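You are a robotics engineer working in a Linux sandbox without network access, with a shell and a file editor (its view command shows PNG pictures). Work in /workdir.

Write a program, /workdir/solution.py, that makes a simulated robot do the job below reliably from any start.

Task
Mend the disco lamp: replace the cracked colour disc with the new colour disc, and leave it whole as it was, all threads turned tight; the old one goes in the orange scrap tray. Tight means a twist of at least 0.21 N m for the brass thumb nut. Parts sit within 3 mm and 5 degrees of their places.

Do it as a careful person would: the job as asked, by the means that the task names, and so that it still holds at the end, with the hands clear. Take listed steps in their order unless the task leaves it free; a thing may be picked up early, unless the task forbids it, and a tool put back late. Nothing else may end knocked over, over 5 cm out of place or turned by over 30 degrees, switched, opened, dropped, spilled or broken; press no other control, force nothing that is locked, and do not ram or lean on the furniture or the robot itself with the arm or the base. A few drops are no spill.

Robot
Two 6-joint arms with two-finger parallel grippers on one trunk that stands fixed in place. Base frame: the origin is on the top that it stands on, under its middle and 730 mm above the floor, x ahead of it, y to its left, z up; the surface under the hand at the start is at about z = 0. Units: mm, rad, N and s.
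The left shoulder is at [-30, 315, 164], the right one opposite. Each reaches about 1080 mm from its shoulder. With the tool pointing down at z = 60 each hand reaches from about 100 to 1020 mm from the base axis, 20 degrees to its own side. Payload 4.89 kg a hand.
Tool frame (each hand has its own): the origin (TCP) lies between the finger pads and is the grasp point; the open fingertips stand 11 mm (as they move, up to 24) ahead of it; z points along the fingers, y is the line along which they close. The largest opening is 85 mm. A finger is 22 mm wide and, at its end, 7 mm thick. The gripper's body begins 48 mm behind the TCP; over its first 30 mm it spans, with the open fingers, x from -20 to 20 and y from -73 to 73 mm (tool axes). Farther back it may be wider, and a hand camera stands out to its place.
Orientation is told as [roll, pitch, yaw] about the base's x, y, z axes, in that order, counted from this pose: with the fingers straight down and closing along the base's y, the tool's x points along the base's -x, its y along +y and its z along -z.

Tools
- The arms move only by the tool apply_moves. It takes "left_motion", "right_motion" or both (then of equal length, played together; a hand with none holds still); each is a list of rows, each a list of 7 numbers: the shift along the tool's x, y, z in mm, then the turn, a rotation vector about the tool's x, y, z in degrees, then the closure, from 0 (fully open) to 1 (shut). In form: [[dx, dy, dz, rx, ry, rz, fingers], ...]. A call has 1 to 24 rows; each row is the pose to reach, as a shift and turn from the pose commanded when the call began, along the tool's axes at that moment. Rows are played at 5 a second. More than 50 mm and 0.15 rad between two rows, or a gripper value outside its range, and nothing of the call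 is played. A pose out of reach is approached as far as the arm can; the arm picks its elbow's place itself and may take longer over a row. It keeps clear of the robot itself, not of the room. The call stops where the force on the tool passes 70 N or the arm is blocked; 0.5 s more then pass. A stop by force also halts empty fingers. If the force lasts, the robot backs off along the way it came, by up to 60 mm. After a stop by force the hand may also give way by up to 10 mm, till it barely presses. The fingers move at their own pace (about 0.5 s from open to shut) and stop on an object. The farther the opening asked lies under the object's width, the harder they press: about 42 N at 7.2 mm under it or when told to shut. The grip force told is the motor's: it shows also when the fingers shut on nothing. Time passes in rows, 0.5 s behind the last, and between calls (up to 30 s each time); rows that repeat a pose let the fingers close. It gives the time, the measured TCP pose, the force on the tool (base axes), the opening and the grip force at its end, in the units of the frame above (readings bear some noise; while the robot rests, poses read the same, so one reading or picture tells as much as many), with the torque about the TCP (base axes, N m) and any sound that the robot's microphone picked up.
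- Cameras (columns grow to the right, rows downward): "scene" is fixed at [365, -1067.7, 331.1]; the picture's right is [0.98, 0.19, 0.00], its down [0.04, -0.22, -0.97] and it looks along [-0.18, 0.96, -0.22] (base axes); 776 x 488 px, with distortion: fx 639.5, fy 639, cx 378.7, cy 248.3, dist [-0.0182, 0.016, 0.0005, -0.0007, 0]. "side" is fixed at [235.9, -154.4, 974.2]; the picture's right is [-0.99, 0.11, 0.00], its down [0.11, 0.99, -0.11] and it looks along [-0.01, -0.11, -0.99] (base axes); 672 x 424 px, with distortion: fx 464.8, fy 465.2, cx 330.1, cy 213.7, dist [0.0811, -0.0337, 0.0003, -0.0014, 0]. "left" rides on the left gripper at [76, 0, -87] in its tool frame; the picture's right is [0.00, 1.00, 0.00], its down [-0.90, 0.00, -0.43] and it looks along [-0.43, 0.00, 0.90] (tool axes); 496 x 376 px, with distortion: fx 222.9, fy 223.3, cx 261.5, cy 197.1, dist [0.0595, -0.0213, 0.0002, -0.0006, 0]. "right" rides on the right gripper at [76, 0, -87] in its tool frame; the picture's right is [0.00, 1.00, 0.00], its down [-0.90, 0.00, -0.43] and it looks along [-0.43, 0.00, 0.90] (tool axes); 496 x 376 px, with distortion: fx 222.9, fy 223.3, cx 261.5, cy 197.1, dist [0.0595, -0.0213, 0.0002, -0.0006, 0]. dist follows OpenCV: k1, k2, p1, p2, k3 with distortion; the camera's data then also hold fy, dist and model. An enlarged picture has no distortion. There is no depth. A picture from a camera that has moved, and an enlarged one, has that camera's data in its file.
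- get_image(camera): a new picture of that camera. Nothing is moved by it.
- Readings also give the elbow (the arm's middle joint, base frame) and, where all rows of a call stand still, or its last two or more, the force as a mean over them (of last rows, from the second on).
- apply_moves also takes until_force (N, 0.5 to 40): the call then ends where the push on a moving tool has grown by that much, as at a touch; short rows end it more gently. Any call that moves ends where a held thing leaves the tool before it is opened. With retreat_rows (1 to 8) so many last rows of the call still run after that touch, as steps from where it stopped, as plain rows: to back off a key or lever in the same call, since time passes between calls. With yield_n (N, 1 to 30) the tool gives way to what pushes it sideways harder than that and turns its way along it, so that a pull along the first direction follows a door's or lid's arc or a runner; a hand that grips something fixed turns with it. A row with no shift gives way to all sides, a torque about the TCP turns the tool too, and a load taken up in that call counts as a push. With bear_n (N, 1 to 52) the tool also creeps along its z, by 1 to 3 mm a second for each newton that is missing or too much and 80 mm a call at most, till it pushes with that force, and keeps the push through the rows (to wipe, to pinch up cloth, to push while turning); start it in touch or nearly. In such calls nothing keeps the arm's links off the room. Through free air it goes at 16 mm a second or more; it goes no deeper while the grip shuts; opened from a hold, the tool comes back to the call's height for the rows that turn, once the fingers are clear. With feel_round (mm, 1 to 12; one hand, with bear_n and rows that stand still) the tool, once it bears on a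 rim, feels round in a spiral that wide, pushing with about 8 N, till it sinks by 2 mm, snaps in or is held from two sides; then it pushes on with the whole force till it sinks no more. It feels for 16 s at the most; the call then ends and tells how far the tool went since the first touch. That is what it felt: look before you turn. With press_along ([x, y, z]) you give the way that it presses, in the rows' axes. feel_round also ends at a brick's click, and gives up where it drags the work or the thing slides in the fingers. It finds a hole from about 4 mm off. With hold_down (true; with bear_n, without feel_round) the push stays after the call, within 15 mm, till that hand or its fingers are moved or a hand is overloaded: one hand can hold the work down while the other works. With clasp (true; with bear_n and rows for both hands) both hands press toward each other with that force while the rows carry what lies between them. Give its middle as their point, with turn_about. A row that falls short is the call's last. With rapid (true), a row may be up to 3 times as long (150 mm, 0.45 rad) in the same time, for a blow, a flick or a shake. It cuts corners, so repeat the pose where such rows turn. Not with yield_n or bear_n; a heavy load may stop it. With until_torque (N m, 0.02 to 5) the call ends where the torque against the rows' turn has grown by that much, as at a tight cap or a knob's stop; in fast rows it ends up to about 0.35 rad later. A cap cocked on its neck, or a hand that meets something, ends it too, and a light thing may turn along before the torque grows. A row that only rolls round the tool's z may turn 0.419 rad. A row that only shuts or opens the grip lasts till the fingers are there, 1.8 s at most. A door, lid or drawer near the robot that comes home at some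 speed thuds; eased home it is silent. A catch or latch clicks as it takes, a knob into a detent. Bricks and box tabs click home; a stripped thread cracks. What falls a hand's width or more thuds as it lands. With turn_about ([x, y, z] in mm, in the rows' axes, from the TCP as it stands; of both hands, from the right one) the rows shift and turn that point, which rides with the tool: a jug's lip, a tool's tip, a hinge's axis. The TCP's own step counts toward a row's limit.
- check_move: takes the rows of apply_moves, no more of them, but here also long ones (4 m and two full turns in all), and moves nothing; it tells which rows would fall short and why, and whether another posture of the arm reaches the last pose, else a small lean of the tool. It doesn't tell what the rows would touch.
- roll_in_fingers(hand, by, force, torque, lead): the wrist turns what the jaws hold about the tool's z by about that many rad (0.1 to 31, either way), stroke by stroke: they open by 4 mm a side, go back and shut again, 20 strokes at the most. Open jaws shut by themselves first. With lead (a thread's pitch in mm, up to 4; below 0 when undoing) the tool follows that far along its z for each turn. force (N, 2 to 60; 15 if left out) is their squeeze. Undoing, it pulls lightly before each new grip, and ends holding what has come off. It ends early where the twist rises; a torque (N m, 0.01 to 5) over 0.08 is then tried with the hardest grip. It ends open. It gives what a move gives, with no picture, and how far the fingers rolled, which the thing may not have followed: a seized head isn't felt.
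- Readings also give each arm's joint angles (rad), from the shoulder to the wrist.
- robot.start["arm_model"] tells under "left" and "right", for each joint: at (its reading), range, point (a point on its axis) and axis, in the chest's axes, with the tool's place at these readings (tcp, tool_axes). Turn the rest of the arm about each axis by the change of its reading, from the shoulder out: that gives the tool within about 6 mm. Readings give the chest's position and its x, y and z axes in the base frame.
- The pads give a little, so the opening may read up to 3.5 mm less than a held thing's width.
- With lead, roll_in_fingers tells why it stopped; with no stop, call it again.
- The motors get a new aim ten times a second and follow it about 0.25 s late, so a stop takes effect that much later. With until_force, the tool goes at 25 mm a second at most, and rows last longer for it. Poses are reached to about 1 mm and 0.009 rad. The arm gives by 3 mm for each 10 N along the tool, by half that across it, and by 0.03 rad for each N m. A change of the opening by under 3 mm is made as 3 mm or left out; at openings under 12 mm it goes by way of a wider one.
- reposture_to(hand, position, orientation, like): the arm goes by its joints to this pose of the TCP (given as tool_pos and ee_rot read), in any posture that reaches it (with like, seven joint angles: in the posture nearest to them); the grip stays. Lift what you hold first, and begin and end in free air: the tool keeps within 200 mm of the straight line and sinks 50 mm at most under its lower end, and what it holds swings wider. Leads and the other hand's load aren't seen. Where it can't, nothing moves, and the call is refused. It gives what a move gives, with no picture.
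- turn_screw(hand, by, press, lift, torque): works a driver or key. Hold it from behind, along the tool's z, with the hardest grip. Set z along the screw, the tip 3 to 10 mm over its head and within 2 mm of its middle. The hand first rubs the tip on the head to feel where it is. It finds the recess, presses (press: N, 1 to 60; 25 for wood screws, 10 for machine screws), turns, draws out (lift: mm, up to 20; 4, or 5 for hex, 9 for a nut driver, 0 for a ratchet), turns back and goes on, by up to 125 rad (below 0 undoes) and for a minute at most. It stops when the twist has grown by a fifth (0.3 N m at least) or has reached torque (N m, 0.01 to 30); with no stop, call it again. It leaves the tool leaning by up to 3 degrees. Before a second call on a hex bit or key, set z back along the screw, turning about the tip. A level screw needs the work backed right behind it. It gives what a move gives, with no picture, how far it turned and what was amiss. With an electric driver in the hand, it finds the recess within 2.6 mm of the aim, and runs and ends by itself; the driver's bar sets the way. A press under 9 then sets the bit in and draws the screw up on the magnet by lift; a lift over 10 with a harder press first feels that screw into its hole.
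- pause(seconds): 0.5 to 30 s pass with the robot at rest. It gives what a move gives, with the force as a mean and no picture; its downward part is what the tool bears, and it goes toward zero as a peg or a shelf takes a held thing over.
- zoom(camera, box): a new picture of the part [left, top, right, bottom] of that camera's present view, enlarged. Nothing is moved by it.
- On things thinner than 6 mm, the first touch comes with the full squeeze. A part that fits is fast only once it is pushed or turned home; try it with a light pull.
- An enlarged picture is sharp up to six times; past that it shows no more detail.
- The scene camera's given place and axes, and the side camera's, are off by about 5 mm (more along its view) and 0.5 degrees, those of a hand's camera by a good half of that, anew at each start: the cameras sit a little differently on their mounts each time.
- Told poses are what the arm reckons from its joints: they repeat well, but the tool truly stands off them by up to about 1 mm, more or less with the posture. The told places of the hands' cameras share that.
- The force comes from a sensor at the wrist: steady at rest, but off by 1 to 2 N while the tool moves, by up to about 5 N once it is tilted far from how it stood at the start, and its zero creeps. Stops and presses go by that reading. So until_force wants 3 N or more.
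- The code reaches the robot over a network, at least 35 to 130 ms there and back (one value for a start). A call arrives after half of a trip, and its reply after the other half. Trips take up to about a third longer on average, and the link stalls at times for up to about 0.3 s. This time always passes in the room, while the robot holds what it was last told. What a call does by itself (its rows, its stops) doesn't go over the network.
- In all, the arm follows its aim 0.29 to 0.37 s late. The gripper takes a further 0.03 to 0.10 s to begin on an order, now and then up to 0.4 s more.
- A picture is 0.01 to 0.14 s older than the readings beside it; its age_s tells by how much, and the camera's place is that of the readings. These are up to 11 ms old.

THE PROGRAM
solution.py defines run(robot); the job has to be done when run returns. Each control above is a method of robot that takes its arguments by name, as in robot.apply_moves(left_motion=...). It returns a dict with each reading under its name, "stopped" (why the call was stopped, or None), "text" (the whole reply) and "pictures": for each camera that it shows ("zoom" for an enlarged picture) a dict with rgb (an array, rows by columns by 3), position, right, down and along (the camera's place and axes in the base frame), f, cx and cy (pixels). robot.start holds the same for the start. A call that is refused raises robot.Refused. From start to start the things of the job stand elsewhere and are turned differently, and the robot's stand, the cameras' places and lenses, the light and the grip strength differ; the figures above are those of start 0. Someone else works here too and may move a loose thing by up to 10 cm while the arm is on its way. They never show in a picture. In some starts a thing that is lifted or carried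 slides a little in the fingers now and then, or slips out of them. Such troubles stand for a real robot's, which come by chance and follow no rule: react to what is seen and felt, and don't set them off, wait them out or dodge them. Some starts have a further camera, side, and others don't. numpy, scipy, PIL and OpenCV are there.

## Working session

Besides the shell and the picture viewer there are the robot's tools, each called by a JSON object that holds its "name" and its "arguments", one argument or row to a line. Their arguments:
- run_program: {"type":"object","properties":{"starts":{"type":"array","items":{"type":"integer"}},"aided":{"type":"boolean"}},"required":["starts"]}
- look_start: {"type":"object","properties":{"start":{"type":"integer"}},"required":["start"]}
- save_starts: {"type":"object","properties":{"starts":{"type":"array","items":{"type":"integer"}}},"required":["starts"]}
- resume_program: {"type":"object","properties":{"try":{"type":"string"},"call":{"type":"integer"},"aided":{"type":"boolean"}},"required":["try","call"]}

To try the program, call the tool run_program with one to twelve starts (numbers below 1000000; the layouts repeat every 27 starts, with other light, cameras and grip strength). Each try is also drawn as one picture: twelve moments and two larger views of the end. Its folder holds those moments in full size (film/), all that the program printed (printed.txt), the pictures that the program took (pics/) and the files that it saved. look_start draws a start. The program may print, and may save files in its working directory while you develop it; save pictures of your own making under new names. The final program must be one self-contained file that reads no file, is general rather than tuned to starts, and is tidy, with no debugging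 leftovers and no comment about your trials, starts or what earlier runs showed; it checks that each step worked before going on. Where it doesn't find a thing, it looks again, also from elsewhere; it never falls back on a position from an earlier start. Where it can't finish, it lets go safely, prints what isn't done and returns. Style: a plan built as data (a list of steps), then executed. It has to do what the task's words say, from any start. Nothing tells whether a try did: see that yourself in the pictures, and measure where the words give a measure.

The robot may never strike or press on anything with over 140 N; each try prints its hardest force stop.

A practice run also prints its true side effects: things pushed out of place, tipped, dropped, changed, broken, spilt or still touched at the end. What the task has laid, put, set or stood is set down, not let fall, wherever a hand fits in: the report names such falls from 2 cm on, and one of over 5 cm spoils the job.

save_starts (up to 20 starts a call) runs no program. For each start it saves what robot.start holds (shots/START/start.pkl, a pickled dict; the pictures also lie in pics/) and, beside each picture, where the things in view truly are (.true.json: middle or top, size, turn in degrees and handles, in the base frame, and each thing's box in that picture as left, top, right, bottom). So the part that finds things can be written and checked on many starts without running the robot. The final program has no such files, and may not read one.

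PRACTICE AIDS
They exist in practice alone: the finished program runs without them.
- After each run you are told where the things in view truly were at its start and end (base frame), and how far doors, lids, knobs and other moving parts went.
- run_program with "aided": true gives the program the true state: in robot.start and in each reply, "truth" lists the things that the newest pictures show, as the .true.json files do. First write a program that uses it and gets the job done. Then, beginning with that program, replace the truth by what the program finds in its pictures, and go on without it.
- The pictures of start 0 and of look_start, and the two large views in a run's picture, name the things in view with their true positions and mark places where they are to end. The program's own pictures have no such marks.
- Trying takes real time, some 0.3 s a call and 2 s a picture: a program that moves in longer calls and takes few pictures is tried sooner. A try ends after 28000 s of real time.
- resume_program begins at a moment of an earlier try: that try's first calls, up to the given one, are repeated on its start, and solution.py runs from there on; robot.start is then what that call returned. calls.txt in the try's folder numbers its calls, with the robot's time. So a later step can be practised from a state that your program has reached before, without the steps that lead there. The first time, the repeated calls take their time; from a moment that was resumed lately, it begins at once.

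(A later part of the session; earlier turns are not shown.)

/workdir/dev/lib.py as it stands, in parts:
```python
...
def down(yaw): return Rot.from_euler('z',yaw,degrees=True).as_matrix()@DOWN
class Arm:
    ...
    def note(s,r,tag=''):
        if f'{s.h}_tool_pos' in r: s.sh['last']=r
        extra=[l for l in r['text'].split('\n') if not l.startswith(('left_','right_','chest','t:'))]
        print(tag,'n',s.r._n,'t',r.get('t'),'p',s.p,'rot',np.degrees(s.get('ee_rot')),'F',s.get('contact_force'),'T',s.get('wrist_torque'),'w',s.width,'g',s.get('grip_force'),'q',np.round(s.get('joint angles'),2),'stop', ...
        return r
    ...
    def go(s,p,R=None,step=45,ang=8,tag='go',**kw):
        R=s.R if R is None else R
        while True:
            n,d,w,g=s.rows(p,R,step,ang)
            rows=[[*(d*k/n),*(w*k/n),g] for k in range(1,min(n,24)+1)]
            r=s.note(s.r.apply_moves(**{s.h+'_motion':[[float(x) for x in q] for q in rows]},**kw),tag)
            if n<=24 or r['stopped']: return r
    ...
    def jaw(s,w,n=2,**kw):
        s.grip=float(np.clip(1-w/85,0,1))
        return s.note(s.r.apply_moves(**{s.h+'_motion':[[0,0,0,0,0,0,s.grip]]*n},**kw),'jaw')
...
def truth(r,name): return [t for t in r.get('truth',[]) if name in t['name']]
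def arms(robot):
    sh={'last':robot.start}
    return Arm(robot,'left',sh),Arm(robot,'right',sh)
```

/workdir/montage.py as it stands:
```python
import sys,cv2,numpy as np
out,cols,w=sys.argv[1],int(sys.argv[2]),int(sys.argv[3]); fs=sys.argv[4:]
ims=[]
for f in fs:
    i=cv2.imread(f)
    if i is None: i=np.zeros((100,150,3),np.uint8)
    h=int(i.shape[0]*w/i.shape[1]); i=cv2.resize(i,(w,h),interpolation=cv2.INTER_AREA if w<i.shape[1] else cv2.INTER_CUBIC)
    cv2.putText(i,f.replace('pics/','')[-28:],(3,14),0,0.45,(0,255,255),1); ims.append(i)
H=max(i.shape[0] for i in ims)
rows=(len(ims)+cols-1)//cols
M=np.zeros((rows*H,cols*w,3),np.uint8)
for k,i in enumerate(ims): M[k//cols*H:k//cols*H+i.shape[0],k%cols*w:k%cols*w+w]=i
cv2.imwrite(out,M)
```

```bash
cd /workdir; head -40 runs/004_start0/printed.txt | cut -c1-420; ls runs/004_start0/pics; cd runs/004_start0/pics; python3 /workdir/montage.py /workdir/pics/m1.png 3 640 0[1-9]*.png 00[1-9]*.png
```

```text
go n 2 t 1.1 p [386.5 -35.1 419.6] rot [-0.11 -0.11  0.  ] F [-0.1, 0.2, -0.5] T [-0.02, -0.02, -0.01] w 85.1 g 0.2 q [0.71 0.14 0.   1.24 1.38 1.57 0.71] stop None ["left joints allow a turn about the tool's z of: [3.665, -2.269]"] []
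real 1.6950039863586426
go n 3 t 3.5 p [419.2 299.7 419.9] rot [-0.29  0.    0.  ] F [0.4, -0.1, -0.4] T [0.03, 0.05, 0.01] w 85.1 g 0.1 q [-0.04 -0.3   0.    1.64  1.33  1.57 -0.04] stop None ["left joints allow a turn about the tool's z of: [2.967, -2.967]"] []
[262, -262, 150] -135 every row is in reach
[262, -262, 150] -90 every row is in reach
[262, -262, 150] -45 every row is in reach
[262, -262, 150] 0 every row is in reach
[262, -262, 150] 45 every row is in reach
[262, -262, 150] 90 every row is in reach
[262, -262, 150] 135 every row is in reach
[214, -214, 75] -135 every row is in reach
[214, -214, 75] -90 every row is in reach
[214, -214, 75] -45 every row is in reach
[214, -214, 75] 0 every row is in reach
[214, -214, 75] 45 every row is in reach
[214, -214, 75] 90 every row is in reach
[214, -214, 75] 135 every row is in reach
[310, -310, 75] -135 every row is in reach
[310, -310, 75] -90 every row is in reach
[310, -310, 75] -45 every row is in reach
[310, -310, 75] 0 every row is in reach
[310, -310, 75] 45 every row is in reach
[310, -310, 75] 90 every row is in reach
[310, -310, 75] 135 every row is in reach
[103, -174, 22] -135 right hand would fall short: row 1 (row 1: the arm would meet the robot's body; short by 230.0 mm and 1.134 rad; another posture of the arm reaches the last pose)
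[103, -174, 22] -90 right hand would fall short: row 1 (row 1: the arm would meet the robot's body; short by 201.0 mm and 0.663 rad; no clear posture reaches the last pose from here; it does with the tool turned by [0.0, 0.262, 0.0] rad about the base axes)
[103, -174, 22] -45 right hand would fall short: row 1 (row 1: the arm would meet the robot's body; short by 35.0 mm and 0.052 rad; no clear posture reaches the last pose from here; it does with the tool turned by [-0.192, 0.192, 0.0] rad about the base axes)
[103, -174, 22] 0 right hand would fall short: row 1 (row 1: the arm would meet the robot's body; short by 189.0 mm and 0.0 rad; no clear posture reaches the last pose from here; it does with the tool turned by [-0.262, 0.0, 0.0] rad about the base axes)
[103, -174, 22] 45 right hand would fall short: row 1 (row 1: the arm would meet the robot's body; short by 177.0 mm and 0.279 rad; no clear posture reaches the last pose from here; it does with the tool turned by [-0.192, -0.192, 0.0] rad about the base axes)
[103, -174, 22] 90 right hand would fall short: row 1 (row 1: the arm would meet the robot's body; short by 216.0 mm and 0.716 rad; no clear posture reaches the last pose from here; it does with the tool turned by [-0.192, -0.192, 0.0] rad about the base axes)
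[103, -174, 22] 135 right hand would fall short: row 1 (row 1: the arm would meet the robot's body; short by 250.0 mm and 1.222 rad; no clear posture reaches the last pose from here; it does with the tool turned by [0.192, -0.192, 0.0] rad about the base axes)
[407, -414, 22] -135 every row is in reach
[407, -414, 22] -90 every row is in reach
[407, -414, 22] -45 every row is in reach
[407, -414, 22] 0 every row is in reach
[407, -414, 22] 45 every row is in reach
[407, -414, 22] 90 every row is in reach
[407, -414, 22] 135 every row is in reach
[341, -183, 22] -135 every row is in reach
[341, -183, 22] -90 every row is in reach
000_left.json
000_left.png
000_right.json
000_right.png
000_scene.json
000_scene.png
000_side.json
000_side.png
050_right.json
050_right.png
053_right.json
053_right.png
057_right.json
057_right.png
058_zoom.json
058_zoom.png
059_scene.json
059_scene.png[ WARN:0@0.165] global loadsave.cpp:275 findDecoder imread_('00[1-9]*.png'): can't open/read file: check file path/integrity
```

View /workdir/pics/m1.png

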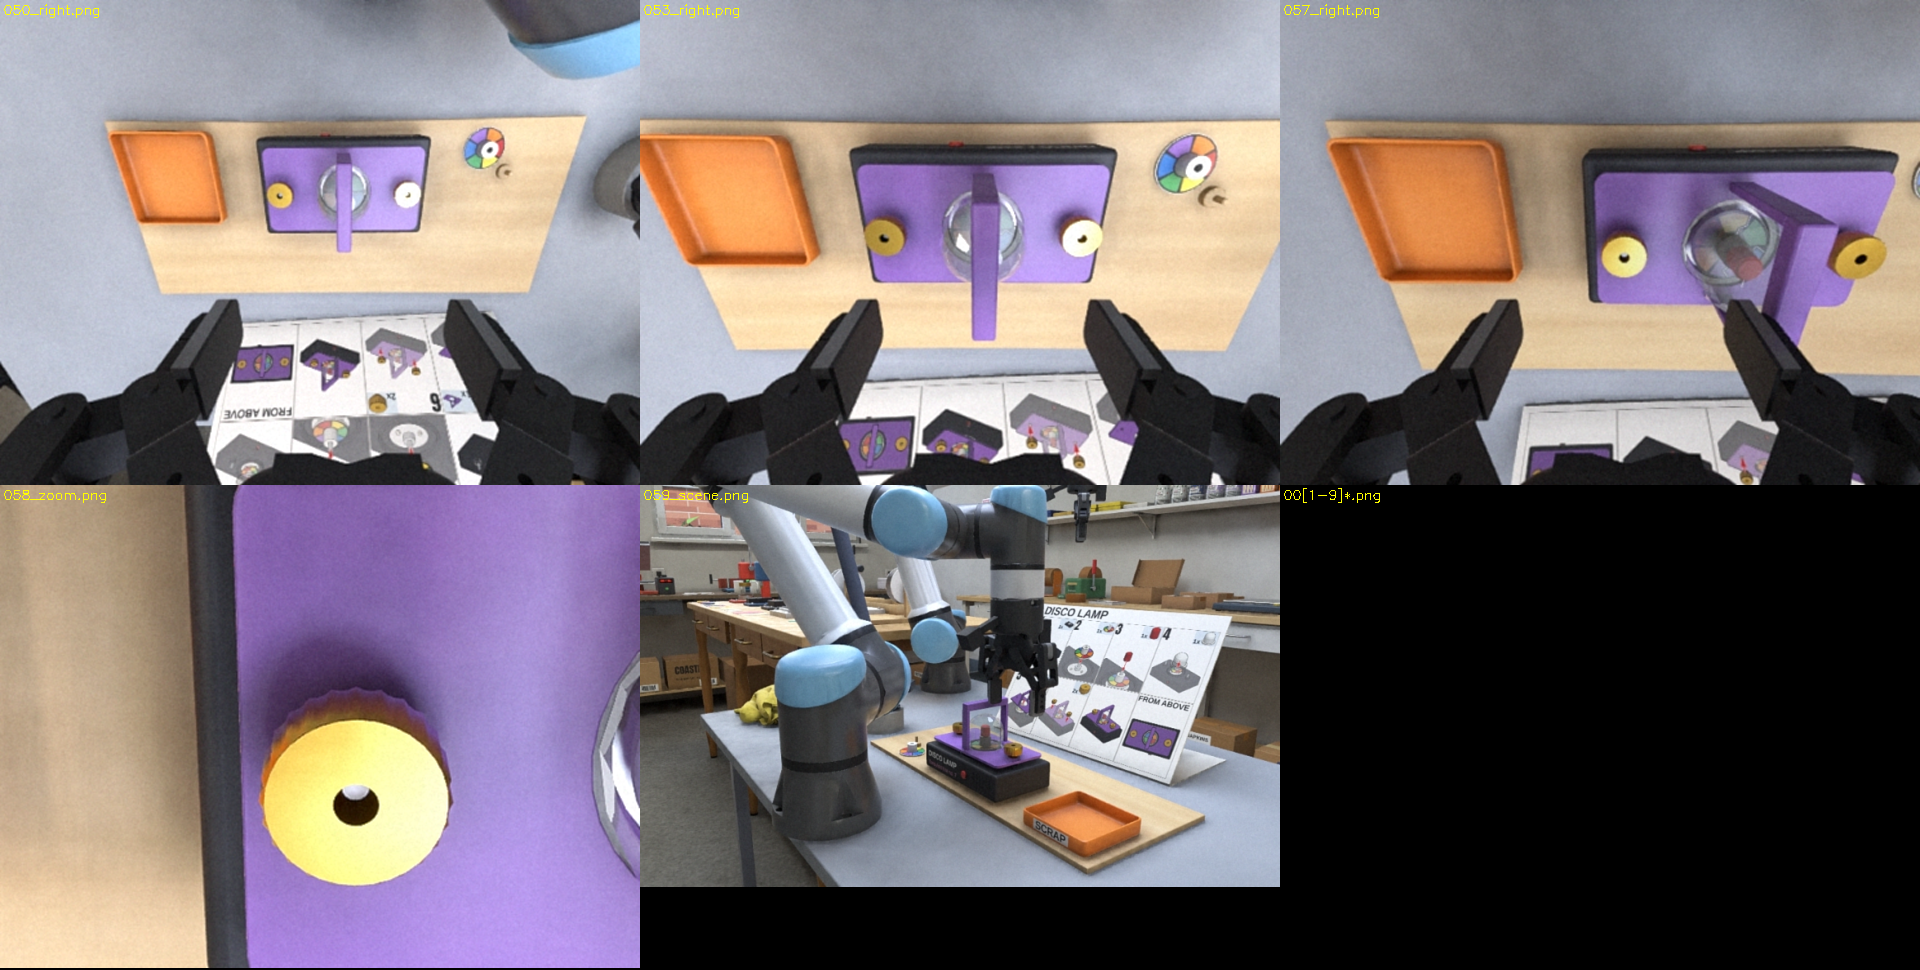

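```bash
cd /workdir; cat > dev/e2.py <<'E'
def path(A,pts):
    rows=[]
    for p,R in pts:
        d=A.R.T@(np.array(p,float)-A.p); w=Rot.from_matrix(A.R.T@R).as_rotvec(degrees=True)
        rows.append([float(x) for x in (*d,*w,0)])
    return A.r.check_move(**{A.h+'_motion':rows})['text']
def run(robot):
    L,R=arms(robot)
    g=truth(robot.start,'guard')[0]; c=np.array(g['centre'][:2]); a=g['yaw']
    M=Rot.from_euler('z',a,degrees=True).as_matrix()[:2,:2]
    L.go(L.p*[1,1,0]+[0,0,420]); R.go(R.p*[1,1,0]+[0,0,420])
    L.go([420,480,420],down(0)); R.go([420,-480,420],down(0))
    for A in (R,L):
        A.go([*(c+M@[-60,60]),250],down(a+90))
        for l,z in [((x,y),22) for x in(-210,-160) for y in (-55,0,50,105)]+[((0,0),72),((-68,0),75),((68,0),75),((210,-5),22),((175,-5),22),((-100,115),22),((100,115),22),((200,115),22)]:
            p=c+M@l; s=''
            for y in (-45,0,45,90,135,180,225):
                t=path(A,[([*p,160],down(a+y)),([*p,z],down(a+y))])
                s+=' ok ' if 'every row' in t else ' B%s '%t.split('row ')[1][0] if 'body' in t else ' x%s '%t.split('row ')[1][0]
                if 'every row' not in t and 'body' not in t and y==90: print(t)
            print(A.h,l,p,s)
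        A.go([420,480 if A is L else -480,420],down(0))
    for i in range(5): R.jaw(85,1)
    for i in range(5): R.note(robot.apply_moves(right_motion=[[0.3,0,0,0,0,0,0]]))
    for i in range(5): R.note(robot.apply_moves(right_motion=[[0,0,3,0,0,0,0]]*3))
    for i in range(3): R.note(robot.pause(seconds=1))
E
cat dev/lib.py dev/e2.py > solution.py
```

```text
(no output)
```

{"name": "run_program", "arguments": {
  "starts": [0,4],
  "aided": true
}}

```text
start 0: the program ran to its end; ended at 75 s after 250 calls; force stops 0; side effects: none; picture: runs/005_start0/film.png
truly, at the start (base frame, mm): new colour disc middle [115.0, -168.0, 18.0], turned 166.0 degrees; prism dome middle [262.0, -262.0, 85.0], turned -45.0 degrees; purple dome guard middle [262.0, -262.0, 100.0], turned -45.0 degrees; red spindle cap middle [262.0, -262.0, 89.0], turned -45.0 degrees; brass thumb nut middle [214.0, -214.0, 74.0], turned -45.0 degrees; brass thumb nut middle [310.0, -310.0, 74.0], turned -45.0 degrees; cracked colour disc middle [262.0, -262.0, 71.0], turned -45.0 degrees; disco scrap top [407.0, -414.0, 13.0], turned -45.0 degrees; disco lamp leaflet middle [461.0, -15.0, 133.0], turned -42.0 degrees; orange scrap tray middle [407.0, -414.0, 20.0], turned -45.0 degrees; disco lamp housing middle [262.0, -262.0, 50.0], turned -45.0 degrees; disco lamp board middle [297.0, -226.0, 15.0], turned -45.0 degrees
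truly, at the end (base frame, mm): new colour disc middle [115.0, -168.0, 18.0], turned 166.0 degrees; prism dome middle [262.0, -262.0, 85.0], turned -45.0 degrees; purple dome guard middle [262.0, -262.0, 100.0], turned -45.0 degrees; red spindle cap middle [262.0, -262.0, 89.0], turned -45.0 degrees; brass thumb nut middle [214.0, -214.0, 74.0], turned -45.0 degrees; brass thumb nut middle [310.0, -310.0, 74.0], turned -45.0 degrees; cracked colour disc middle [262.0, -262.0, 71.0], turned -45.0 degrees; disco scrap top [407.0, -414.0, 13.0], turned -45.0 degrees; orange scrap tray middle [407.0, -414.0, 20.0], turned -45.0 degrees
.32  1.58 -0.54] stop None ["right joints allow a turn about the tool's z of: [3.491, -2.443]", 'hardest press of base, trunk or arm so far: 137 N', 'stops so far: 1'] []
 n 244 t 64.8 p [ 419.5 -480.3  416.4] rot [-0.17  0.29  0.  ] F [-0.3, 0.3, 0.4] T [-0.03, -0.04, 0.0] w 85.1 g 0.1 q [-0.54 -0.34  0.    1.66  1.33  1.58 -0.54] stop None ["right joints allow a turn about the tool's z of: [3.491, -2.443]", 'hardest press of base, trunk or arm so far: 137 N', 'stops so far: 1'] []
 n 245 t 66.1 p [ 419.6 -480.2  413.3] rot [-0.17  0.29  0.  ] F [0.5, 0.3, 0.6] T [-0.03, 0.08, 0.01] w 85.1 g 0.0 q [-0.54 -0.34  0.    1.68  1.33  1.58 -0.54] stop None ["right joints allow a turn about the tool's z of: [3.491, -2.443]", 'hardest press of base, trunk or arm so far: 137 N', 'stops so far: 1'] []
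 n 246 t 67.5 p [ 419.3 -480.2  410.1] rot [-0.17  0.29  0.  ] F [0.5, 0.2, 0.6] T [-0.01, 0.07, 0.01] w 85.1 g 0.2 q [-0.54 -0.34  0.    1.68  1.34  1.58 -0.54] stop None ["right joints allow a turn about the tool's z of: [3.491, -2.443]", 'hardest press of base, trunk or arm so far: 137 N', 'stops so far: 1'] []
 n 247 t 68.9 p [ 419.4 -480.4  407.1] rot [-0.17  0.29  0.  ] F [-0.3, -0.2, 0.4] T [0.04, -0.05, 0.0] w 85.1 g 0.1 q [-0.54 -0.34  0.    1.69  1.35  1.58 -0.54] stop None ["right joints allow a turn about the tool's z of: [3.491, -2.443]", 'hardest press of base, trunk or arm so far: 137 N', 'stops so far: 1'] []
 n 248 t 70.2 p [ 419.5 -480.1  404.7] rot [-0.17  0.29  0.  ] F [-0.2, 0.2, 0.8] T [-0.01, -0.02, 0.01] w 85.1 g 0.1 q [-0.54 -0.34  0.    1.7   1.35  1.58 -0.54] stop None ["right joints allow a turn about the tool's z of: [3.491, -2.443]", 'hardest press of base, trunk or arm so far: 137 N', 'stops so far: 1'] []
 n 249 t 71.9 p [ 419.5 -480.1  404.7] rot [-0.17  0.29  0.  ] F [0.1, 0.5, 0.6] T [-0.05, 0.03, 0.01] w 85.1 g 0.0 q [-0.54 -0.34  0.    1.7   1.35  1.58 -0.54] stop None ['hardest press of base, trunk or arm so far: 137 N', 'stops so far: 1'] []
 n 250 t 73.6 p [ 419.5 -480.1  404.7] rot [-0.17  0.29  0.  ] F [-0.1, 0.0, 0.9] T [0.01, -0.01, 0.01] w 85.1 g 0.0 q [-0.54 -0.34  0.    1.7   1.35  1.58 -0.54] stop None ['hardest press of base, trunk or arm so far: 137 N', 'stops so far: 1'] []
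 n 251 t 75.2 p [ 419.5 -480.1  404.7] rot [-0.17  0.29  0.  ] F [0.1, 0.4, 0.8] T [-0.03, 0.01, 0.01] w 85.1 g 0.0 q [-0.54 -0.34  0.    1.7   1.35  1.58 -0.54] stop None ['hardest press of base, trunk or arm so far: 137 N', 'stops so far: 1'] []

start 4: the program ran to its end; ended at 63 s after 250 calls; force stops 0; side effects: none; picture: runs/005_start4/film.png
truly, at the start (base frame, mm): new colour disc middle [289.0, 271.0, 18.0], turned -71.0 degrees; prism dome middle [250.0, 80.0, 85.0], turned -90.0 degrees; purple dome guard middle [250.0, 80.0, 100.0], turned -90.0 degrees; red spindle cap middle [250.0, 80.0, 89.0], turned -90.0 degrees; brass thumb nut middle [250.0, 148.0, 74.0], turned -90.0 degrees; brass thumb nut middle [250.0, 12.0, 74.0], turned -90.0 degrees; cracked colour disc middle [250.0, 80.0, 71.0], turned -90.0 degrees; disco scrap top [245.0, -130.0, 13.0], turned -90.0 degrees; disco lamp leaflet middle [593.0, 186.0, 133.0], turned -81.0 degrees
truly, at the end (base frame, mm): new colour disc middle [289.0, 271.0, 18.0], turned -71.0 degrees; prism dome middle [250.0, 80.0, 85.0], turned -90.0 degrees; purple dome guard middle [250.0, 80.0, 100.0], turned -90.0 degrees; red spindle cap middle [250.0, 80.0, 89.0], turned -90.0 degrees; brass thumb nut middle [250.0, 148.0, 74.0], turned -90.0 degrees; brass thumb nut middle [250.0, 12.0, 74.0], turned -90.0 degrees; cracked colour disc middle [250.0, 80.0, 71.0], turned -90.0 degrees; disco scrap top [245.0, -130.0, 13.0], turned -90.0 degrees
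 -2.443]"] []
 n 241 t 50.0 p [ 421.  -480.1  419. ] rot [ 0.   -0.23  0.  ] F [0.0, 0.7, 0.1] T [-0.11, 0.0, 0.0] w 85.1 g 0.1 q [-0.54 -0.34  0.    1.66  1.33  1.57 -0.54] stop None ["right joints allow a turn about the tool's z of: [3.491, -2.443]"] []
 n 242 t 51.1 p [ 421.  -480.1  419. ] rot [ 0.   -0.23  0.  ] F [0.1, 1.0, 0.2] T [-0.14, 0.03, 0.01] w 85.1 g 0.0 q [-0.54 -0.34  0.    1.66  1.33  1.57 -0.54] stop None ["right joints allow a turn about the tool's z of: [3.491, -2.443]"] []
 n 243 t 52.0 p [ 419.6 -479.8  418.8] rot [ 0.   -0.23  0.  ] F [0.4, -0.4, 0.3] T [0.05, 0.07, 0.0] w 85.1 g 0.2 q [-0.54 -0.34  0.    1.66  1.32  1.57 -0.54] stop None ["right joints allow a turn about the tool's z of: [3.491, -2.443]"] []
 n 244 t 53.3 p [ 419.8 -479.9  415.9] rot [ 0.   -0.23  0.  ] F [-0.1, -0.2, 0.9] T [0.03, -0.01, 0.02] w 85.1 g 0.1 q [-0.54 -0.34  0.    1.67  1.33  1.57 -0.54] stop None ["right joints allow a turn about the tool's z of: [3.491, -2.443]"] []
 n 245 t 54.6 p [ 419.9 -479.8  412.5] rot [ 0.   -0.23  0.  ] F [-0.4, -0.1, 0.8] T [0.01, -0.06, 0.01] w 85.1 g 0.0 q [-0.54 -0.34  0.    1.68  1.34  1.57 -0.54] stop None ["right joints allow a turn about the tool's z of: [3.491, -2.443]"] []
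 n 246 t 56.0 p [ 419.8 -479.7  410.3] rot [ 0.   -0.23  0.  ] F [0.0, -0.5, 1.0] T [0.07, 0.01, 0.0] w 85.1 g 0.1 q [-0.54 -0.34  0.    1.69  1.35  1.57 -0.54] stop None ["right joints allow a turn about the tool's z of: [3.491, -2.443]"] []
 n 247 t 57.3 p [ 419.9 -479.7  407. ] rot [ 0.   -0.23  0.  ] F [0.6, -0.2, 0.5] T [0.03, 0.09, 0.02] w 85.1 g 0.0 q [-0.54 -0.35  0.    1.7   1.35  1.57 -0.54] stop None ["right joints allow a turn about the tool's z of: [3.491, -2.443]"] []
 n 248 t 58.6 p [ 419.9 -479.8  404. ] rot [ 0.   -0.23  0.  ] F [0.1, 0.0, 1.0] T [0.0, 0.02, 0.02] w 85.1 g 0.0 q [-0.54 -0.35  0.    1.71  1.36  1.57 -0.54] stop None ["right joints allow a turn about the tool's z of: [3.491, -2.443]"] []
 n 249 t 60.2 p [ 419.9 -479.8  404. ] rot [ 0.   -0.23  0.  ] F [-0.1, -0.1, 0.7] T [0.02, -0.01, 0.02] w 85.1 g 0.1 q [-0.54 -0.35  0.    1.71  1.36  1.57 -0.54] stop None [] []
 n 250 t 61.9 p [ 419.9 -479.8  404. ] rot [ 0.   -0.23  0.  ] F [0.1, -0.1, 1.0] T [0.01, 0.02, 0.02] w 85.1 g 0.1 q [-0.54 -0.35  0.    1.71  1.36  1.57 -0.54] stop None [] []
 n 251 t 63.4 p [ 419.9 -479.8  404. ] rot [ 0.   -0.23  0.  ] F [0.1, 0.0, 0.7] T [-0.01, 0.01, 0.02] w 85.1 g 0.0 q [-0.54 -0.35  0.    1.71  1.36  1.57 -0.54] stop None [] []
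```

```bash
cd /workdir; for d in $(ls -d runs/* | tail -2); do echo $d; cut -c1-220 $d/printed.txt; done
```

```text
runs/005_start0
go n 2 t 1.2 p [386.5 -35.1 420. ] rot [-0.11 -0.11  0.  ] F [0.1, 0.2, -0.6] T [-0.03, 0.01, -0.01] w 85.1 g 0.2 q [0.71 0.14 0.   1.23 1.38 1.57 0.71] stop None ["left joints allow a turn about the tool's z of: [3.665,
go n 3 t 2.3 p [ 338.  -446.7  420.8] rot [0.   0.   0.11] F [0.0, -0.1, -0.7] T [0.03, 0.0, -0.03] w 85.1 g 0.1 q [-0.6  -0.55  0.    1.77  1.22  1.57 -0.6 ] stop None ["right joints allow a turn about the tool's z of: 
go n 4 t 5.5 p [419.2 479.9 420. ] rot [-0.29  0.    0.  ] F [0.3, 0.0, -0.2] T [-0.01, 0.03, 0.01] w 85.1 g 0.1 q [-0.55 -0.34  0.    1.66  1.32  1.57 -0.55] stop None ["left joints allow a turn about the tool's z of: [
go n 5 t 6.7 p [ 420.8 -480.8  419.6] rot [0.06 0.34 0.11] F [-0.2, 0.2, 0.2] T [-0.03, -0.04, -0.01] w 85.1 g 0.0 q [-0.54 -0.33  0.    1.66  1.32  1.57 -0.54] stop None ["right joints allow a turn about the tool's z of
go n 6 t 9.3 p [ 262.7 -176.1  248.9] rot [-0.4  -0.4  44.81] F [0.0, -0.1, 0.1] T [0.02, 0.0, -0.01] w 85.1 g 0.2 q [ 0.44 -0.5   0.    2.19  1.7   1.58 -0.34] stop None ["right joints allow a turn about the tool's z of
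right (-210, -55) [  74.62 -152.4 ]  ok  ok  ok  ok  ok  ok  ok 
right (-210, 0) [ 113.51 -113.51]  ok  ok  ok  ok  ok  ok  ok 
right (-210, 50) [148.86 -78.15]  ok  ok  ok  ok  ok  ok  ok 
right (-210, 105) [187.75 -39.26]  ok  ok  ok  ok  ok  ok  ok 
right (-160, -55) [ 109.97 -187.75]  B2  B2  B2  B2  B2  B2  B2 
right (-160, 0) [ 148.86 -148.86]  ok  ok  ok  ok  ok  ok  ok 
right (-160, 50) [ 184.22 -113.51]  ok  ok  ok  ok  ok  ok  ok 
right (-160, 105) [223.11 -74.62]  ok  ok  ok  ok  ok  ok  ok 
right (0, 0) [ 262. -262.]  ok  ok  ok  ok  ok  ok  ok 
right (-68, 0) [ 213.92 -213.92]  ok  ok  ok  ok  ok  ok  ok 
right (68, 0) [ 310.08 -310.08]  ok  ok  ok  ok  ok  ok  x1 
right (210, -5) [ 406.96 -414.03]  ok  ok  ok  ok  ok  ok  x1 
right (175, -5) [ 382.21 -389.28]  ok  ok  ok  ok  ok  ok  x1 
right (-100, 115) [ 272.61 -109.97]  ok  ok  ok  ok  ok  ok  ok 
right (100, 115) [ 414.03 -251.39]  ok  ok  ok  ok  ok  ok  ok 
right (200, 115) [ 484.74 -322.1 ]  ok  ok  ok  ok  ok  ok  x1 
go n 119 t 29.2 p [ 421.5 -480.2  419.7] rot [ 0.    0.4  -0.11] F [-0.6, 0.9, 0.4] T [-0.13, -0.08, -0.02] w 85.1 g 0.2 q [-0.54 -0.33  0.    1.65  1.32  1.57 -0.54] stop None ["right joints allow a turn about the tool'
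go n 120 t 33.3 p [285.3 -91.1 274.2] rot [ 0.57 -0.29 40.22] F [0.3, 0.2, -0.4] T [-0.03, 0.04, 0.0] w 85.1 g 0.1 q [0.92 0.14 0.   1.61 1.73 1.58 1.62] stop stopped in row 16 (left hand): the arm was blocked (upper arm
left hand would fall short: row 1, 2 (row 1: the arm would meet the other arm; short by 25.0 mm and 0.0 rad; another posture of the arm reaches the last pose)
left (-210, -55) [  74.62 -152.4 ]  ok  x1  x1  x1  x1  x1  x1 
left (-210, 0) [ 113.51 -113.51]  ok  ok  ok  ok  x2  x1  x1 
left (-210, 50) [148.86 -78.15]  ok  ok  ok  ok  ok  x1  x1 
left (-210, 105) [187.75 -39.26]  ok  ok  ok  ok  ok  x1  x1 
left hand would fall short: row 1, 2 (row 1: the arm would meet the other arm; short by 79.0 mm and 0.035 rad; no clear posture reaches the last pose from here; it does with the tool turned by [-0.192, -0.192, 0.0] rad a
left (-160, -55) [ 109.97 -187.75]  x1  x1  x1  x1  x1  x1  x1 
left hand would fall short: row 1, 2 (row 1: the arm would meet the other arm; short by 12.0 mm and 0.0 rad; another posture of the arm reaches the last pose)
left (-160, 0) [ 148.86 -148.86]  ok  x1  x1  x1  x1  x1  x1 
left (-160, 50) [ 184.22 -113.51]  ok  ok  ok  ok  ok  x1  x1 
left (-160, 105) [223.11 -74.62]  ok  ok  ok  ok  ok  x1  x1 
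left hand would fall short: row 2 (row 2: the arm would meet the other arm; short by 76.0 mm and 0.0 rad; no clear posture reaches the last pose from here; it does with the tool turned by [0.0, 0.262, 0.0] rad about the 
left (0, 0) [ 262. -262.]  x1  x1  x1  x2  x1  x1  x1 
left hand would fall short: row 1, 2 (row 1: the arm would meet the other arm; short by 37.0 mm and 0.017 rad; no clear posture reaches the last pose from here; it does with the tool turned by [-0.367, 0.367, 0.0] rad ab
left (-68, 0) [ 213.92 -213.92]  x1  x1  x1  x1  x1  x1  x1 
left (68, 0) [ 310.08 -310.08]  ok  ok  ok  ok  ok  x1  x1 
left hand would fall short: row 1, 2 (row 1: the arm would meet the other arm; short by 49.0 mm and 0.017 rad; another posture of the arm reaches the last pose)
left (210, -5) [ 406.96 -414.03]  x1  x1  x1  x1  x1  x1  x1 
left hand would fall short: row 1 (row 1: the arm would meet the other arm; short by 3.0 mm and 0.0 rad; another posture of the arm reaches the last pose)
left (175, -5) [ 382.21 -389.28]  x1  x1  x1  x1  x1  x1  x1 
left (-100, 115) [ 272.61 -109.97]  ok  ok  ok  ok  ok  x1  x1 
left (100, 115) [ 414.03 -251.39]  ok  ok  ok  ok  ok  x1  x1 
left (200, 115) [ 484.74 -322.1 ]  ok  ok  ok  ok  ok  x1  x1 
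go n 233 t 53.6 p [419.7 480.5 420.8] rot [-0.29  0.    0.17] F [0.0, 0.0, -0.3] T [0.01, -0.02, 0.0] w 85.1 g 0.0 q [-0.55 -0.34  0.    1.66  1.32  1.57 -0.54] stop None ["left joints allow a turn about the tool's z of:
jaw n 234 t 54.6 p [ 421.4 -480.   419.5] rot [-0.17  0.29  0.  ] F [0.5, 0.3, 0.3] T [-0.04, 0.07, -0.01] w 85.1 g 0.1 q [-0.53 -0.33  0.    1.65  1.32  1.58 -0.53] stop None ["right joints allow a turn about the tool's
jaw n 235 t 55.5 p [ 421.4 -480.   419.5] rot [-0.17  0.29  0.  ] F [0.1, 0.0, 0.4] T [0.01, 0.02, -0.02] w 85.1 g 0.1 q [-0.53 -0.33  0.    1.65  1.32  1.58 -0.53] stop None ["right joints allow a turn about the tool's 
jaw n 236 t 56.5 p [ 421.4 -480.   419.5] rot [-0.17  0.29  0.  ] F [0.1, 0.0, 0.3] T [0.01, 0.02, -0.01] w 85.1 g 0.0 q [-0.53 -0.33  0.    1.65  1.32  1.58 -0.53] stop None ["right joints allow a turn about the tool's 
jaw n 237 t 57.5 p [ 421.4 -480.   419.5] rot [-0.17  0.29  0.  ] F [-0.1, 0.5, 0.9] T [-0.05, 0.0, 0.0] w 85.1 g 0.1 q [-0.53 -0.33  0.    1.65  1.32  1.58 -0.53] stop None ["right joints allow a turn about the tool's z
jaw n 238 t 58.5 p [ 421.4 -480.   419.5] rot [-0.17  0.29  0.  ] F [-0.1, 0.2, 0.3] T [-0.02, -0.01, -0.01] w 85.1 g 0.1 q [-0.53 -0.33  0.    1.65  1.32  1.58 -0.53] stop None ["right joints allow a turn about the tool
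 n 239 t 59.4 p [ 421.4 -480.   419.5] rot [-0.17  0.29  0.  ] F [0.2, 0.5, 0.3] T [-0.06, 0.03, -0.01] w 85.1 g 0.1 q [-0.53 -0.33  0.    1.65  1.32  1.58 -0.53] stop None ["right joints allow a turn about the tool's z 
 n 240 t 60.5 p [ 420.6 -480.2  419.5] rot [-0.17  0.29  0.  ] F [0.5, 0.3, 0.5] T [-0.03, 0.07, 0.0] w 85.1 g 0.0 q [-0.54 -0.33  0.    1.66  1.32  1.58 -0.54] stop None ["right joints allow a turn about the tool's z of
 n 241 t 61.5 p [ 420.5 -480.2  419.5] rot [-0.17  0.29  0.  ] F [0.4, 0.4, 0.4] T [-0.05, 0.06, 0.0] w 85.1 g 0.2 q [-0.54 -0.33  0.    1.66  1.32  1.58 -0.54] stop None ["right joints allow a turn about the tool's z of
 n 242 t 62.4 p [ 420.5 -480.2  419.5] rot [-0.17  0.29  0.  ] F [0.3, 0.1, 0.2] T [0.0, 0.05, -0.01] w 85.1 g 0.0 q [-0.54 -0.33  0.    1.66  1.32  1.58 -0.54] stop None ["right joints allow a turn about the tool's z of
 n 243 t 63.4 p [ 420.5 -480.2  419.5] rot [-0.17  0.29  0.  ] F [0.6, 0.1, 0.4] T [-0.01, 0.09, 0.01] w 85.1 g 0.1 q [-0.54 -0.33  0.    1.66  1.32  1.58 -0.54] stop None ["right joints allow a turn about the tool's z o
 n 244 t 64.8 p [ 419.5 -480.3  416.4] rot [-0.17  0.29  0.  ] F [-0.3, 0.3, 0.4] T [-0.03, -0.04, 0.0] w 85.1 g 0.1 q [-0.54 -0.34  0.    1.66  1.33  1.58 -0.54] stop None ["right joints allow a turn about the tool's z 
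 n 245 t 66.1 p [ 419.6 -480.2  413.3] rot [-0.17  0.29  0.  ] F [0.5, 0.3, 0.6] T [-0.03, 0.08, 0.01] w 85.1 g 0.0 q [-0.54 -0.34  0.    1.68  1.33  1.58 -0.54] stop None ["right joints allow a turn about the tool's z o
 n 246 t 67.5 p [ 419.3 -480.2  410.1] rot [-0.17  0.29  0.  ] F [0.5, 0.2, 0.6] T [-0.01, 0.07, 0.01] w 85.1 g 0.2 q [-0.54 -0.34  0.    1.68  1.34  1.58 -0.54] stop None ["right joints allow a turn about the tool's z o
 n 247 t 68.9 p [ 419.4 -480.4  407.1] rot [-0.17  0.29  0.  ] F [-0.3, -0.2, 0.4] T [0.04, -0.05, 0.0] w 85.1 g 0.1 q [-0.54 -0.34  0.    1.69  1.35  1.58 -0.54] stop None ["right joints allow a turn about the tool's z 
 n 248 t 70.2 p [ 419.5 -480.1  404.7] rot [-0.17  0.29  0.  ] F [-0.2, 0.2, 0.8] T [-0.01, -0.02, 0.01] w 85.1 g 0.1 q [-0.54 -0.34  0.    1.7   1.35  1.58 -0.54] stop None ["right joints allow a turn about the tool's z
 n 249 t 71.9 p [ 419.5 -480.1  404.7] rot [-0.17  0.29  0.  ] F [0.1, 0.5, 0.6] T [-0.05, 0.03, 0.01] w 85.1 g 0.0 q [-0.54 -0.34  0.    1.7   1.35  1.58 -0.54] stop None ['hardest press of base, trunk or arm so far: 13
 n 250 t 73.6 p [ 419.5 -480.1  404.7] rot [-0.17  0.29  0.  ] F [-0.1, 0.0, 0.9] T [0.01, -0.01, 0.01] w 85.1 g 0.0 q [-0.54 -0.34  0.    1.7   1.35  1.58 -0.54] stop None ['hardest press of base, trunk or arm so far: 1
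 n 251 t 75.2 p [ 419.5 -480.1  404.7] rot [-0.17  0.29  0.  ] F [0.1, 0.4, 0.8] T [-0.03, 0.01, 0.01] w 85.1 g 0.0 q [-0.54 -0.34  0.    1.7   1.35  1.58 -0.54] stop None ['hardest press of base, trunk or arm so far: 13
runs/005_start4
go n 2 t 1.5 p [604.3 499.1 420.7] rot [ 0.11 -0.11 -0.11] F [0.6, 0.1, -0.4] T [0.0, 0.11, 0.0] w 85.1 g 0.1 q [-0.39  0.11  0.    1.26  1.38  1.57 -0.39] stop None ["left joints allow a turn about the tool's z of: [2.6
go n 3 t 2.7 p [557.1 -65.4 419.8] rot [ 0.   -0.11  0.  ] F [0.0, -0.2, -0.1] T [0.02, 0.01, -0.01] w 85.1 g 0.0 q [0.4  0.27 0.   1.07 1.35 1.57 0.4 ] stop None ["right joints allow a turn about the tool's z of: [2.618
go n 4 t 4.4 p [419.2 479.7 419.7] rot [ 0.   -0.23  0.  ] F [0.5, -0.1, 0.3] T [0.04, 0.1, 0.0] w 85.1 g 0.0 q [-0.54 -0.34  0.    1.66  1.32  1.57 -0.55] stop None ["left joints allow a turn about the tool's z of: [2.4
go n 5 t 7.1 p [ 420.1 -479.7  420.2] rot [ 0.29 -0.11  0.  ] F [-0.7, -0.4, 0.3] T [0.04, -0.07, 0.01] w 85.1 g 0.0 q [-0.54 -0.34  0.    1.66  1.32  1.57 -0.54] stop None ["right joints allow a turn about the tool's z 
go n 6 t 11.0 p [309.6 139.2 247.4] rot [-0.4   0.17 -0.11] F [0.1, -0.4, 0.2] T [0.05, 0.03, 0.02] w 85.1 g 0.1 q [0.93 0.28 0.   1.51 1.78 1.57 0.93] stop None ["right joints allow a turn about the tool's z of: [2.094,
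right hand would fall short: row 1, 2 (row 1: the arm would meet the other arm; short by 77.0 mm and 0.0 rad; no clear posture reaches the last pose from here)
right (-210, -55) [195. 290.]  x1  x1  x1  x1  x1  x1  x1 
right hand would fall short: row 1, 2 (row 1: the arm would meet the other arm; short by 42.0 mm and 0.0 rad; no clear posture reaches the last pose from here; it does with the tool turned by [0.0, 0.524, 0.0] rad about 
right (-210, 0) [250. 290.]  x1  x1  x2  x1  x1  x1  x1 
right hand would fall short: row 2 (row 2: the arm would meet the other arm; short by 83.0 mm and 0.0 rad; no clear posture reaches the last pose from here; it does with the tool turned by [-0.192, 0.192, 0.0] rad about 
right (-210, 50) [300. 290.]  x1  ok  ok  x2  ok  ok  ok 
right (-210, 105) [355. 290.]  x1  ok  ok  ok  ok  ok  ok 
right hand would fall short: row 1, 2 (row 1: the arm would meet the other arm; short by 44.0 mm and 0.0 rad; no clear posture reaches the last pose from here; it does with the tool turned by [0.367, 0.367, 0.0] rad abou
right (-160, -55) [195. 240.]  x1  x1  x1  x1  x1  x1  x1 
right hand would fall short: row 1, 2 (row 1: the arm would meet the other arm; short by 17.0 mm and 0.0 rad; no clear posture reaches the last pose from here; it does with the tool turned by [0.192, 0.192, 0.0] rad abou
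right (-160, 0) [250. 240.]  x1  x1  x1  x1  x1  x1  x2 
right (-160, 50) [300. 240.]  x1  ok  ok  ok  ok  ok  ok 
right (-160, 105) [355. 240.]  x1  ok  ok  ok  ok  ok  ok 
right (0, 0) [250.  80.]  x1  ok  ok  ok  ok  ok  ok 
right (-68, 0) [250. 148.]  x1  ok  ok  ok  ok  ok  ok 
right (68, 0) [250.  12.]  x1  ok  ok  ok  ok  ok  ok 
right (210, -5) [ 245. -130.]  ok  ok  ok  ok  ok  ok  ok 
right (175, -5) [245. -95.]  ok  ok  ok  ok  ok  ok  ok 
right (-100, 115) [365. 180.]  x1  ok  ok  ok  ok  ok  ok 
right (100, 115) [365. -20.]  ok  ok  ok  ok  ok  ok  ok 
right (200, 115) [ 365. -120.]  ok  ok  ok  ok  ok  ok  ok 
go n 119 t 26.0 p [ 420.7 -480.3  419. ] rot [ 0.29 -0.17  0.  ] F [0.0, 0.6, 0.4] T [-0.08, 0.01, 0.0] w 85.1 g 0.0 q [-0.55 -0.34  0.    1.66  1.32  1.57 -0.55] stop None ["right joints allow a turn about the tool's z 
go n 120 t 28.7 p [310.5 140.4 250.1] rot [0.11 0.   0.  ] F [0.4, 0.0, 0.3] T [0.0, 0.1, 0.01] w 85.1 g 0.1 q [ 0.48 -0.32  0.    2.08  1.76  1.57  0.48] stop None ["left joints allow a turn about the tool's z of: [3.49
left (-210, -55) [195. 290.]  B2  B1  B2  B2  B2  B1  B2 
left (-210, 0) [250. 290.]  B2  B2  B2  B2  B2  B2  B2 
left (-210, 50) [300. 290.]  ok  ok  ok  ok  ok  ok  ok 
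left (-210, 105) [355. 290.]  ok  ok  ok  ok  ok  ok  ok 
left (-160, -55) [195. 240.]  B2  B2  B2  B2  B2  B2  B2 
left (-160, 0) [250. 240.]  ok  ok  ok  ok  ok  ok  ok 
left (-160, 50) [300. 240.]  ok  ok  ok  ok  ok  ok  ok 
left (-160, 105) [355. 240.]  ok  ok  ok  ok  ok  ok  ok 
left (0, 0) [250.  80.]  ok  ok  ok  ok  ok  ok  ok 
left (-68, 0) [250. 148.]  ok  ok  ok  ok  ok  ok  ok 
left (68, 0) [250.  12.]  ok  ok  ok  ok  ok  ok  x1 
left (210, -5) [ 245. -130.]  ok  ok  ok  ok  ok  ok  x1 
left (175, -5) [245. -95.]  ok  ok  ok  ok  ok  ok  x1 
left (-100, 115) [365. 180.]  ok  ok  ok  ok  ok  ok  ok 
left (100, 115) [365. -20.]  ok  ok  ok  ok  ok  ok  ok 
left (200, 115) [ 365. -120.]  ok  ok  ok  ok  ok  ok  x1 
go n 233 t 42.7 p [419.2 480.6 419.3] rot [-0.17  0.   -0.11] F [0.3, -0.4, 0.0] T [0.07, 0.07, 0.03] w 85.1 g 0.1 q [-0.55 -0.34  0.    1.66  1.32  1.57 -0.55] stop None ["left joints allow a turn about the tool's z of:
jaw n 234 t 43.6 p [ 421.  -480.2  419. ] rot [ 0.   -0.23  0.  ] F [0.2, 0.8, 0.2] T [-0.12, 0.04, 0.0] w 85.1 g 0.1 q [-0.54 -0.34  0.    1.66  1.33  1.57 -0.54] stop None ["right joints allow a turn about the tool's z
jaw n 235 t 44.5 p [ 421.  -480.2  419. ] rot [ 0.   -0.23  0.  ] F [0.0, 0.6, 0.1] T [-0.1, 0.0, 0.01] w 85.1 g 0.1 q [-0.54 -0.34  0.    1.66  1.33  1.57 -0.54] stop None ["right joints allow a turn about the tool's z 
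jaw n 236 t 45.4 p [ 421.  -480.1  419. ] rot [ 0.   -0.23  0.  ] F [0.0, 0.8, 0.3] T [-0.11, 0.01, 0.01] w 85.1 g 0.1 q [-0.54 -0.34  0.    1.66  1.33  1.57 -0.54] stop None ["right joints allow a turn about the tool's 
jaw n 237 t 46.4 p [ 421.  -480.1  419. ] rot [ 0.   -0.23  0.  ] F [-0.1, 0.6, 0.1] T [-0.09, 0.0, 0.0] w 85.1 g 0.0 q [-0.54 -0.34  0.    1.66  1.33  1.57 -0.54] stop None ["right joints allow a turn about the tool's z
jaw n 238 t 47.3 p [ 421.  -480.2  419. ] rot [ 0.   -0.23  0.  ] F [0.3, 0.6, 0.0] T [-0.09, 0.05, 0.01] w 85.1 g 0.1 q [-0.54 -0.34  0.    1.66  1.33  1.57 -0.54] stop None ["right joints allow a turn about the tool's 
 n 239 t 48.2 p [ 421.  -480.1  419. ] rot [ 0.   -0.23  0.  ] F [0.1, 0.7, 0.1] T [-0.1, 0.02, 0.0] w 85.1 g 0.0 q [-0.54 -0.34  0.    1.66  1.33  1.57 -0.54] stop None ["right joints allow a turn about the tool's z of:
 n 240 t 49.1 p [ 421.  -480.2  419. ] rot [ 0.   -0.23  0.  ] F [0.1, 0.5, 0.3] T [-0.07, 0.02, 0.0] w 85.1 g 0.2 q [-0.54 -0.34  0.    1.66  1.33  1.57 -0.54] stop None ["right joints allow a turn about the tool's z of
 n 241 t 50.0 p [ 421.  -480.1  419. ] rot [ 0.   -0.23  0.  ] F [0.0, 0.7, 0.1] T [-0.11, 0.0, 0.0] w 85.1 g 0.1 q [-0.54 -0.34  0.    1.66  1.33  1.57 -0.54] stop None ["right joints allow a turn about the tool's z of:
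 n 242 t 51.1 p [ 421.  -480.1  419. ] rot [ 0.   -0.23  0.  ] F [0.1, 1.0, 0.2] T [-0.14, 0.03, 0.01] w 85.1 g 0.0 q [-0.54 -0.34  0.    1.66  1.33  1.57 -0.54] stop None ["right joints allow a turn about the tool's z o
 n 243 t 52.0 p [ 419.6 -479.8  418.8] rot [ 0.   -0.23  0.  ] F [0.4, -0.4, 0.3] T [0.05, 0.07, 0.0] w 85.1 g 0.2 q [-0.54 -0.34  0.    1.66  1.32  1.57 -0.54] stop None ["right joints allow a turn about the tool's z of
 n 244 t 53.3 p [ 419.8 -479.9  415.9] rot [ 0.   -0.23  0.  ] F [-0.1, -0.2, 0.9] T [0.03, -0.01, 0.02] w 85.1 g 0.1 q [-0.54 -0.34  0.    1.67  1.33  1.57 -0.54] stop None ["right joints allow a turn about the tool's z
 n 245 t 54.6 p [ 419.9 -479.8  412.5] rot [ 0.   -0.23  0.  ] F [-0.4, -0.1, 0.8] T [0.01, -0.06, 0.01] w 85.1 g 0.0 q [-0.54 -0.34  0.    1.68  1.34  1.57 -0.54] stop None ["right joints allow a turn about the tool's z
 n 246 t 56.0 p [ 419.8 -479.7  410.3] rot [ 0.   -0.23  0.  ] F [0.0, -0.5, 1.0] T [0.07, 0.01, 0.0] w 85.1 g 0.1 q [-0.54 -0.34  0.    1.69  1.35  1.57 -0.54] stop None ["right joints allow a turn about the tool's z of
 n 247 t 57.3 p [ 419.9 -479.7  407. ] rot [ 0.   -0.23  0.  ] F [0.6, -0.2, 0.5] T [0.03, 0.09, 0.02] w 85.1 g 0.0 q [-0.54 -0.35  0.    1.7   1.35  1.57 -0.54] stop None ["right joints allow a turn about the tool's z o
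 n 248 t 58.6 p [ 419.9 -479.8  404. ] rot [ 0.   -0.23  0.  ] F [0.1, 0.0, 1.0] T [0.0, 0.02, 0.02] w 85.1 g 0.0 q [-0.54 -0.35  0.    1.71  1.36  1.57 -0.54] stop None ["right joints allow a turn about the tool's z of:
 n 249 t 60.2 p [ 419.9 -479.8  404. ] rot [ 0.   -0.23  0.  ] F [-0.1, -0.1, 0.7] T [0.02, -0.01, 0.02] w 85.1 g 0.1 q [-0.54 -0.35  0.    1.71  1.36  1.57 -0.54] stop None [] []
 n 250 t 61.9 p [ 419.9 -479.8  404. ] rot [ 0.   -0.23  0.  ] F [0.1, -0.1, 1.0] T [0.01, 0.02, 0.02] w 85.1 g 0.1 q [-0.54 -0.35  0.    1.71  1.36  1.57 -0.54] stop None [] []
 n 251 t 63.4 p [ 419.9 -479.8  404. ] rot [ 0.   -0.23  0.  ] F [0.1, 0.0, 0.7] T [-0.01, 0.01, 0.02] w 85.1 g 0.0 q [-0.54 -0.35  0.    1.71  1.36  1.57 -0.54] stop None [] []
```

```bash
cd /workdir; grep "n 120 " runs/005_start0/printed.txt | cut -c150-900; ls runs/005_start0/film; python3 - <<'E'
import pickle
for s in range(17):
    d=pickle.load(open(f'shots/{s}/start.pkl','rb'))
    print(s,d['pictures']['side']['position'],d['pictures']['scene']['position'],d['left_joint angles'][:2],d['right_joint angles'][:2])
print(d.keys(), d['pictures']['left'].keys())
E
```

```text
.62] stop stopped in row 16 (left hand): the arm was blocked (upper arm on something outside); the commanded pose is now the measured one ["left joints allow a turn about the tool's z of: [4.538, -1.396]", 'the left upper arm leant on something, up to 162 N', 'hardest press of base, trunk or arm so far: 137 N', 'stops so far: 1', 'stopped in row 16 (left hand): the arm was blocked (upper arm on something outside); the commanded pose is now the measured one'] []
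00_0s.png
01_6s.png
02_16s.png
03_21s.png
04_26s.png
05_33s.png
06_43s.png
07_49s.png
08_54s.png
09_59s.png
10_70s.png
11_75s.png
0 [ 235.9 -154.4  974.2] [  365.  -1067.7   331.1] [0.707, 0.122] [-0.597, -0.6]
1 [ 249.8 -633.   969.6] [  387.3 -1111.8   430.5] [0.627, 0.284] [-0.668, -0.161]
2 [ 100.5 -182.6  963.2] [ 565.1 -950.2  504.6] [0.621, 0.515] [-0.595, -0.613]
3 [ 513.4 -314.3 1006.2] [  439.3 -1106.3   368.5] [0.749, 0.176] [-0.656, -0.3]
4 [ 202.4 -601.1  688. ] [ 771.9 -585.1  426.1] [-0.391, 0.112] [0.4, 0.25]
5 [-468.3  135.9  982.8] [334.4 494.  401.5] [0.712, 0.131] [-0.686, -0.117]
6 [ 498.8 -426.6 1024.2] [  597.6 -1142.7   332.3] [0.742, 0.164] [-0.581, -0.021]
7 [  22.6  276.3 1002.8] [ 820.3 -423.4  534.5] [-0.461, -0.283] [0.38, 0.229]
8 [ -65.3 -136.  1392. ] [ 126.8 -688.8  519.9] [-0.452, 0.009] [0.552, 0.197]
9 [ 455.8 -428.  1025.1] [  547.4 -1045.    427.3] [0.492, 0.356] [-0.606, -0.363]
10 [  -7.3 -237.1 1299.6] [ 208.6 -648.9  517.4] [-0.398, -0.332] [0.414, 0.265]
11 [ 537.7 -220.  1010.2] [ 704.1 -938.2  490.5] [0.538, 0.412] [-0.525, -0.803]
12 [  15.9 -244.3  968.4] [1120.9 -365.1  360.6] [0.515, 0.386] [-0.553, -0.813]
13 [116.8 -48.1 954.3] [ 642.8 -949.   449.2] [0.574, 0.215] [-0.557, -0.834]
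14 [ 133.5 -449.8  963.5] [ 547.8 -987.1  516.8] [0.517, 0.387] [-0.674, -0.258]
15 [ 175.1   40.6 1068.3] [  105.5 -1027.6   602.8] [-0.288, -0.063] [0.401, 0.251]
16 [ 477.5 -377.6 1013.2] [  496.1 -1039.4   460.9] [0.508, 0.375] [-0.565, -0.147]
dict_keys(['stopped', 'text', 't', 'left_tool_pos', 'left_ee_rot', 'left_contact_force', 'left_wrist_torque', 'left_width', 'left_grip_force', 'left_joint angles', 'left_elbow', 'right_tool_pos', 'right_ee_rot', 'right_contact_force', 'right_wrist_torque', 'right_width', 'right_grip_force', 'right_joint angles', 'right_elbow', 'chest position', 'chest axes', 'pictures', 'arm_model']) dict_keys(['position', 'right', 'down', 'along', 'f', 'cx', 'cy', 'fy', 'dist', 'model', 'age_s', 'rgb'])
```

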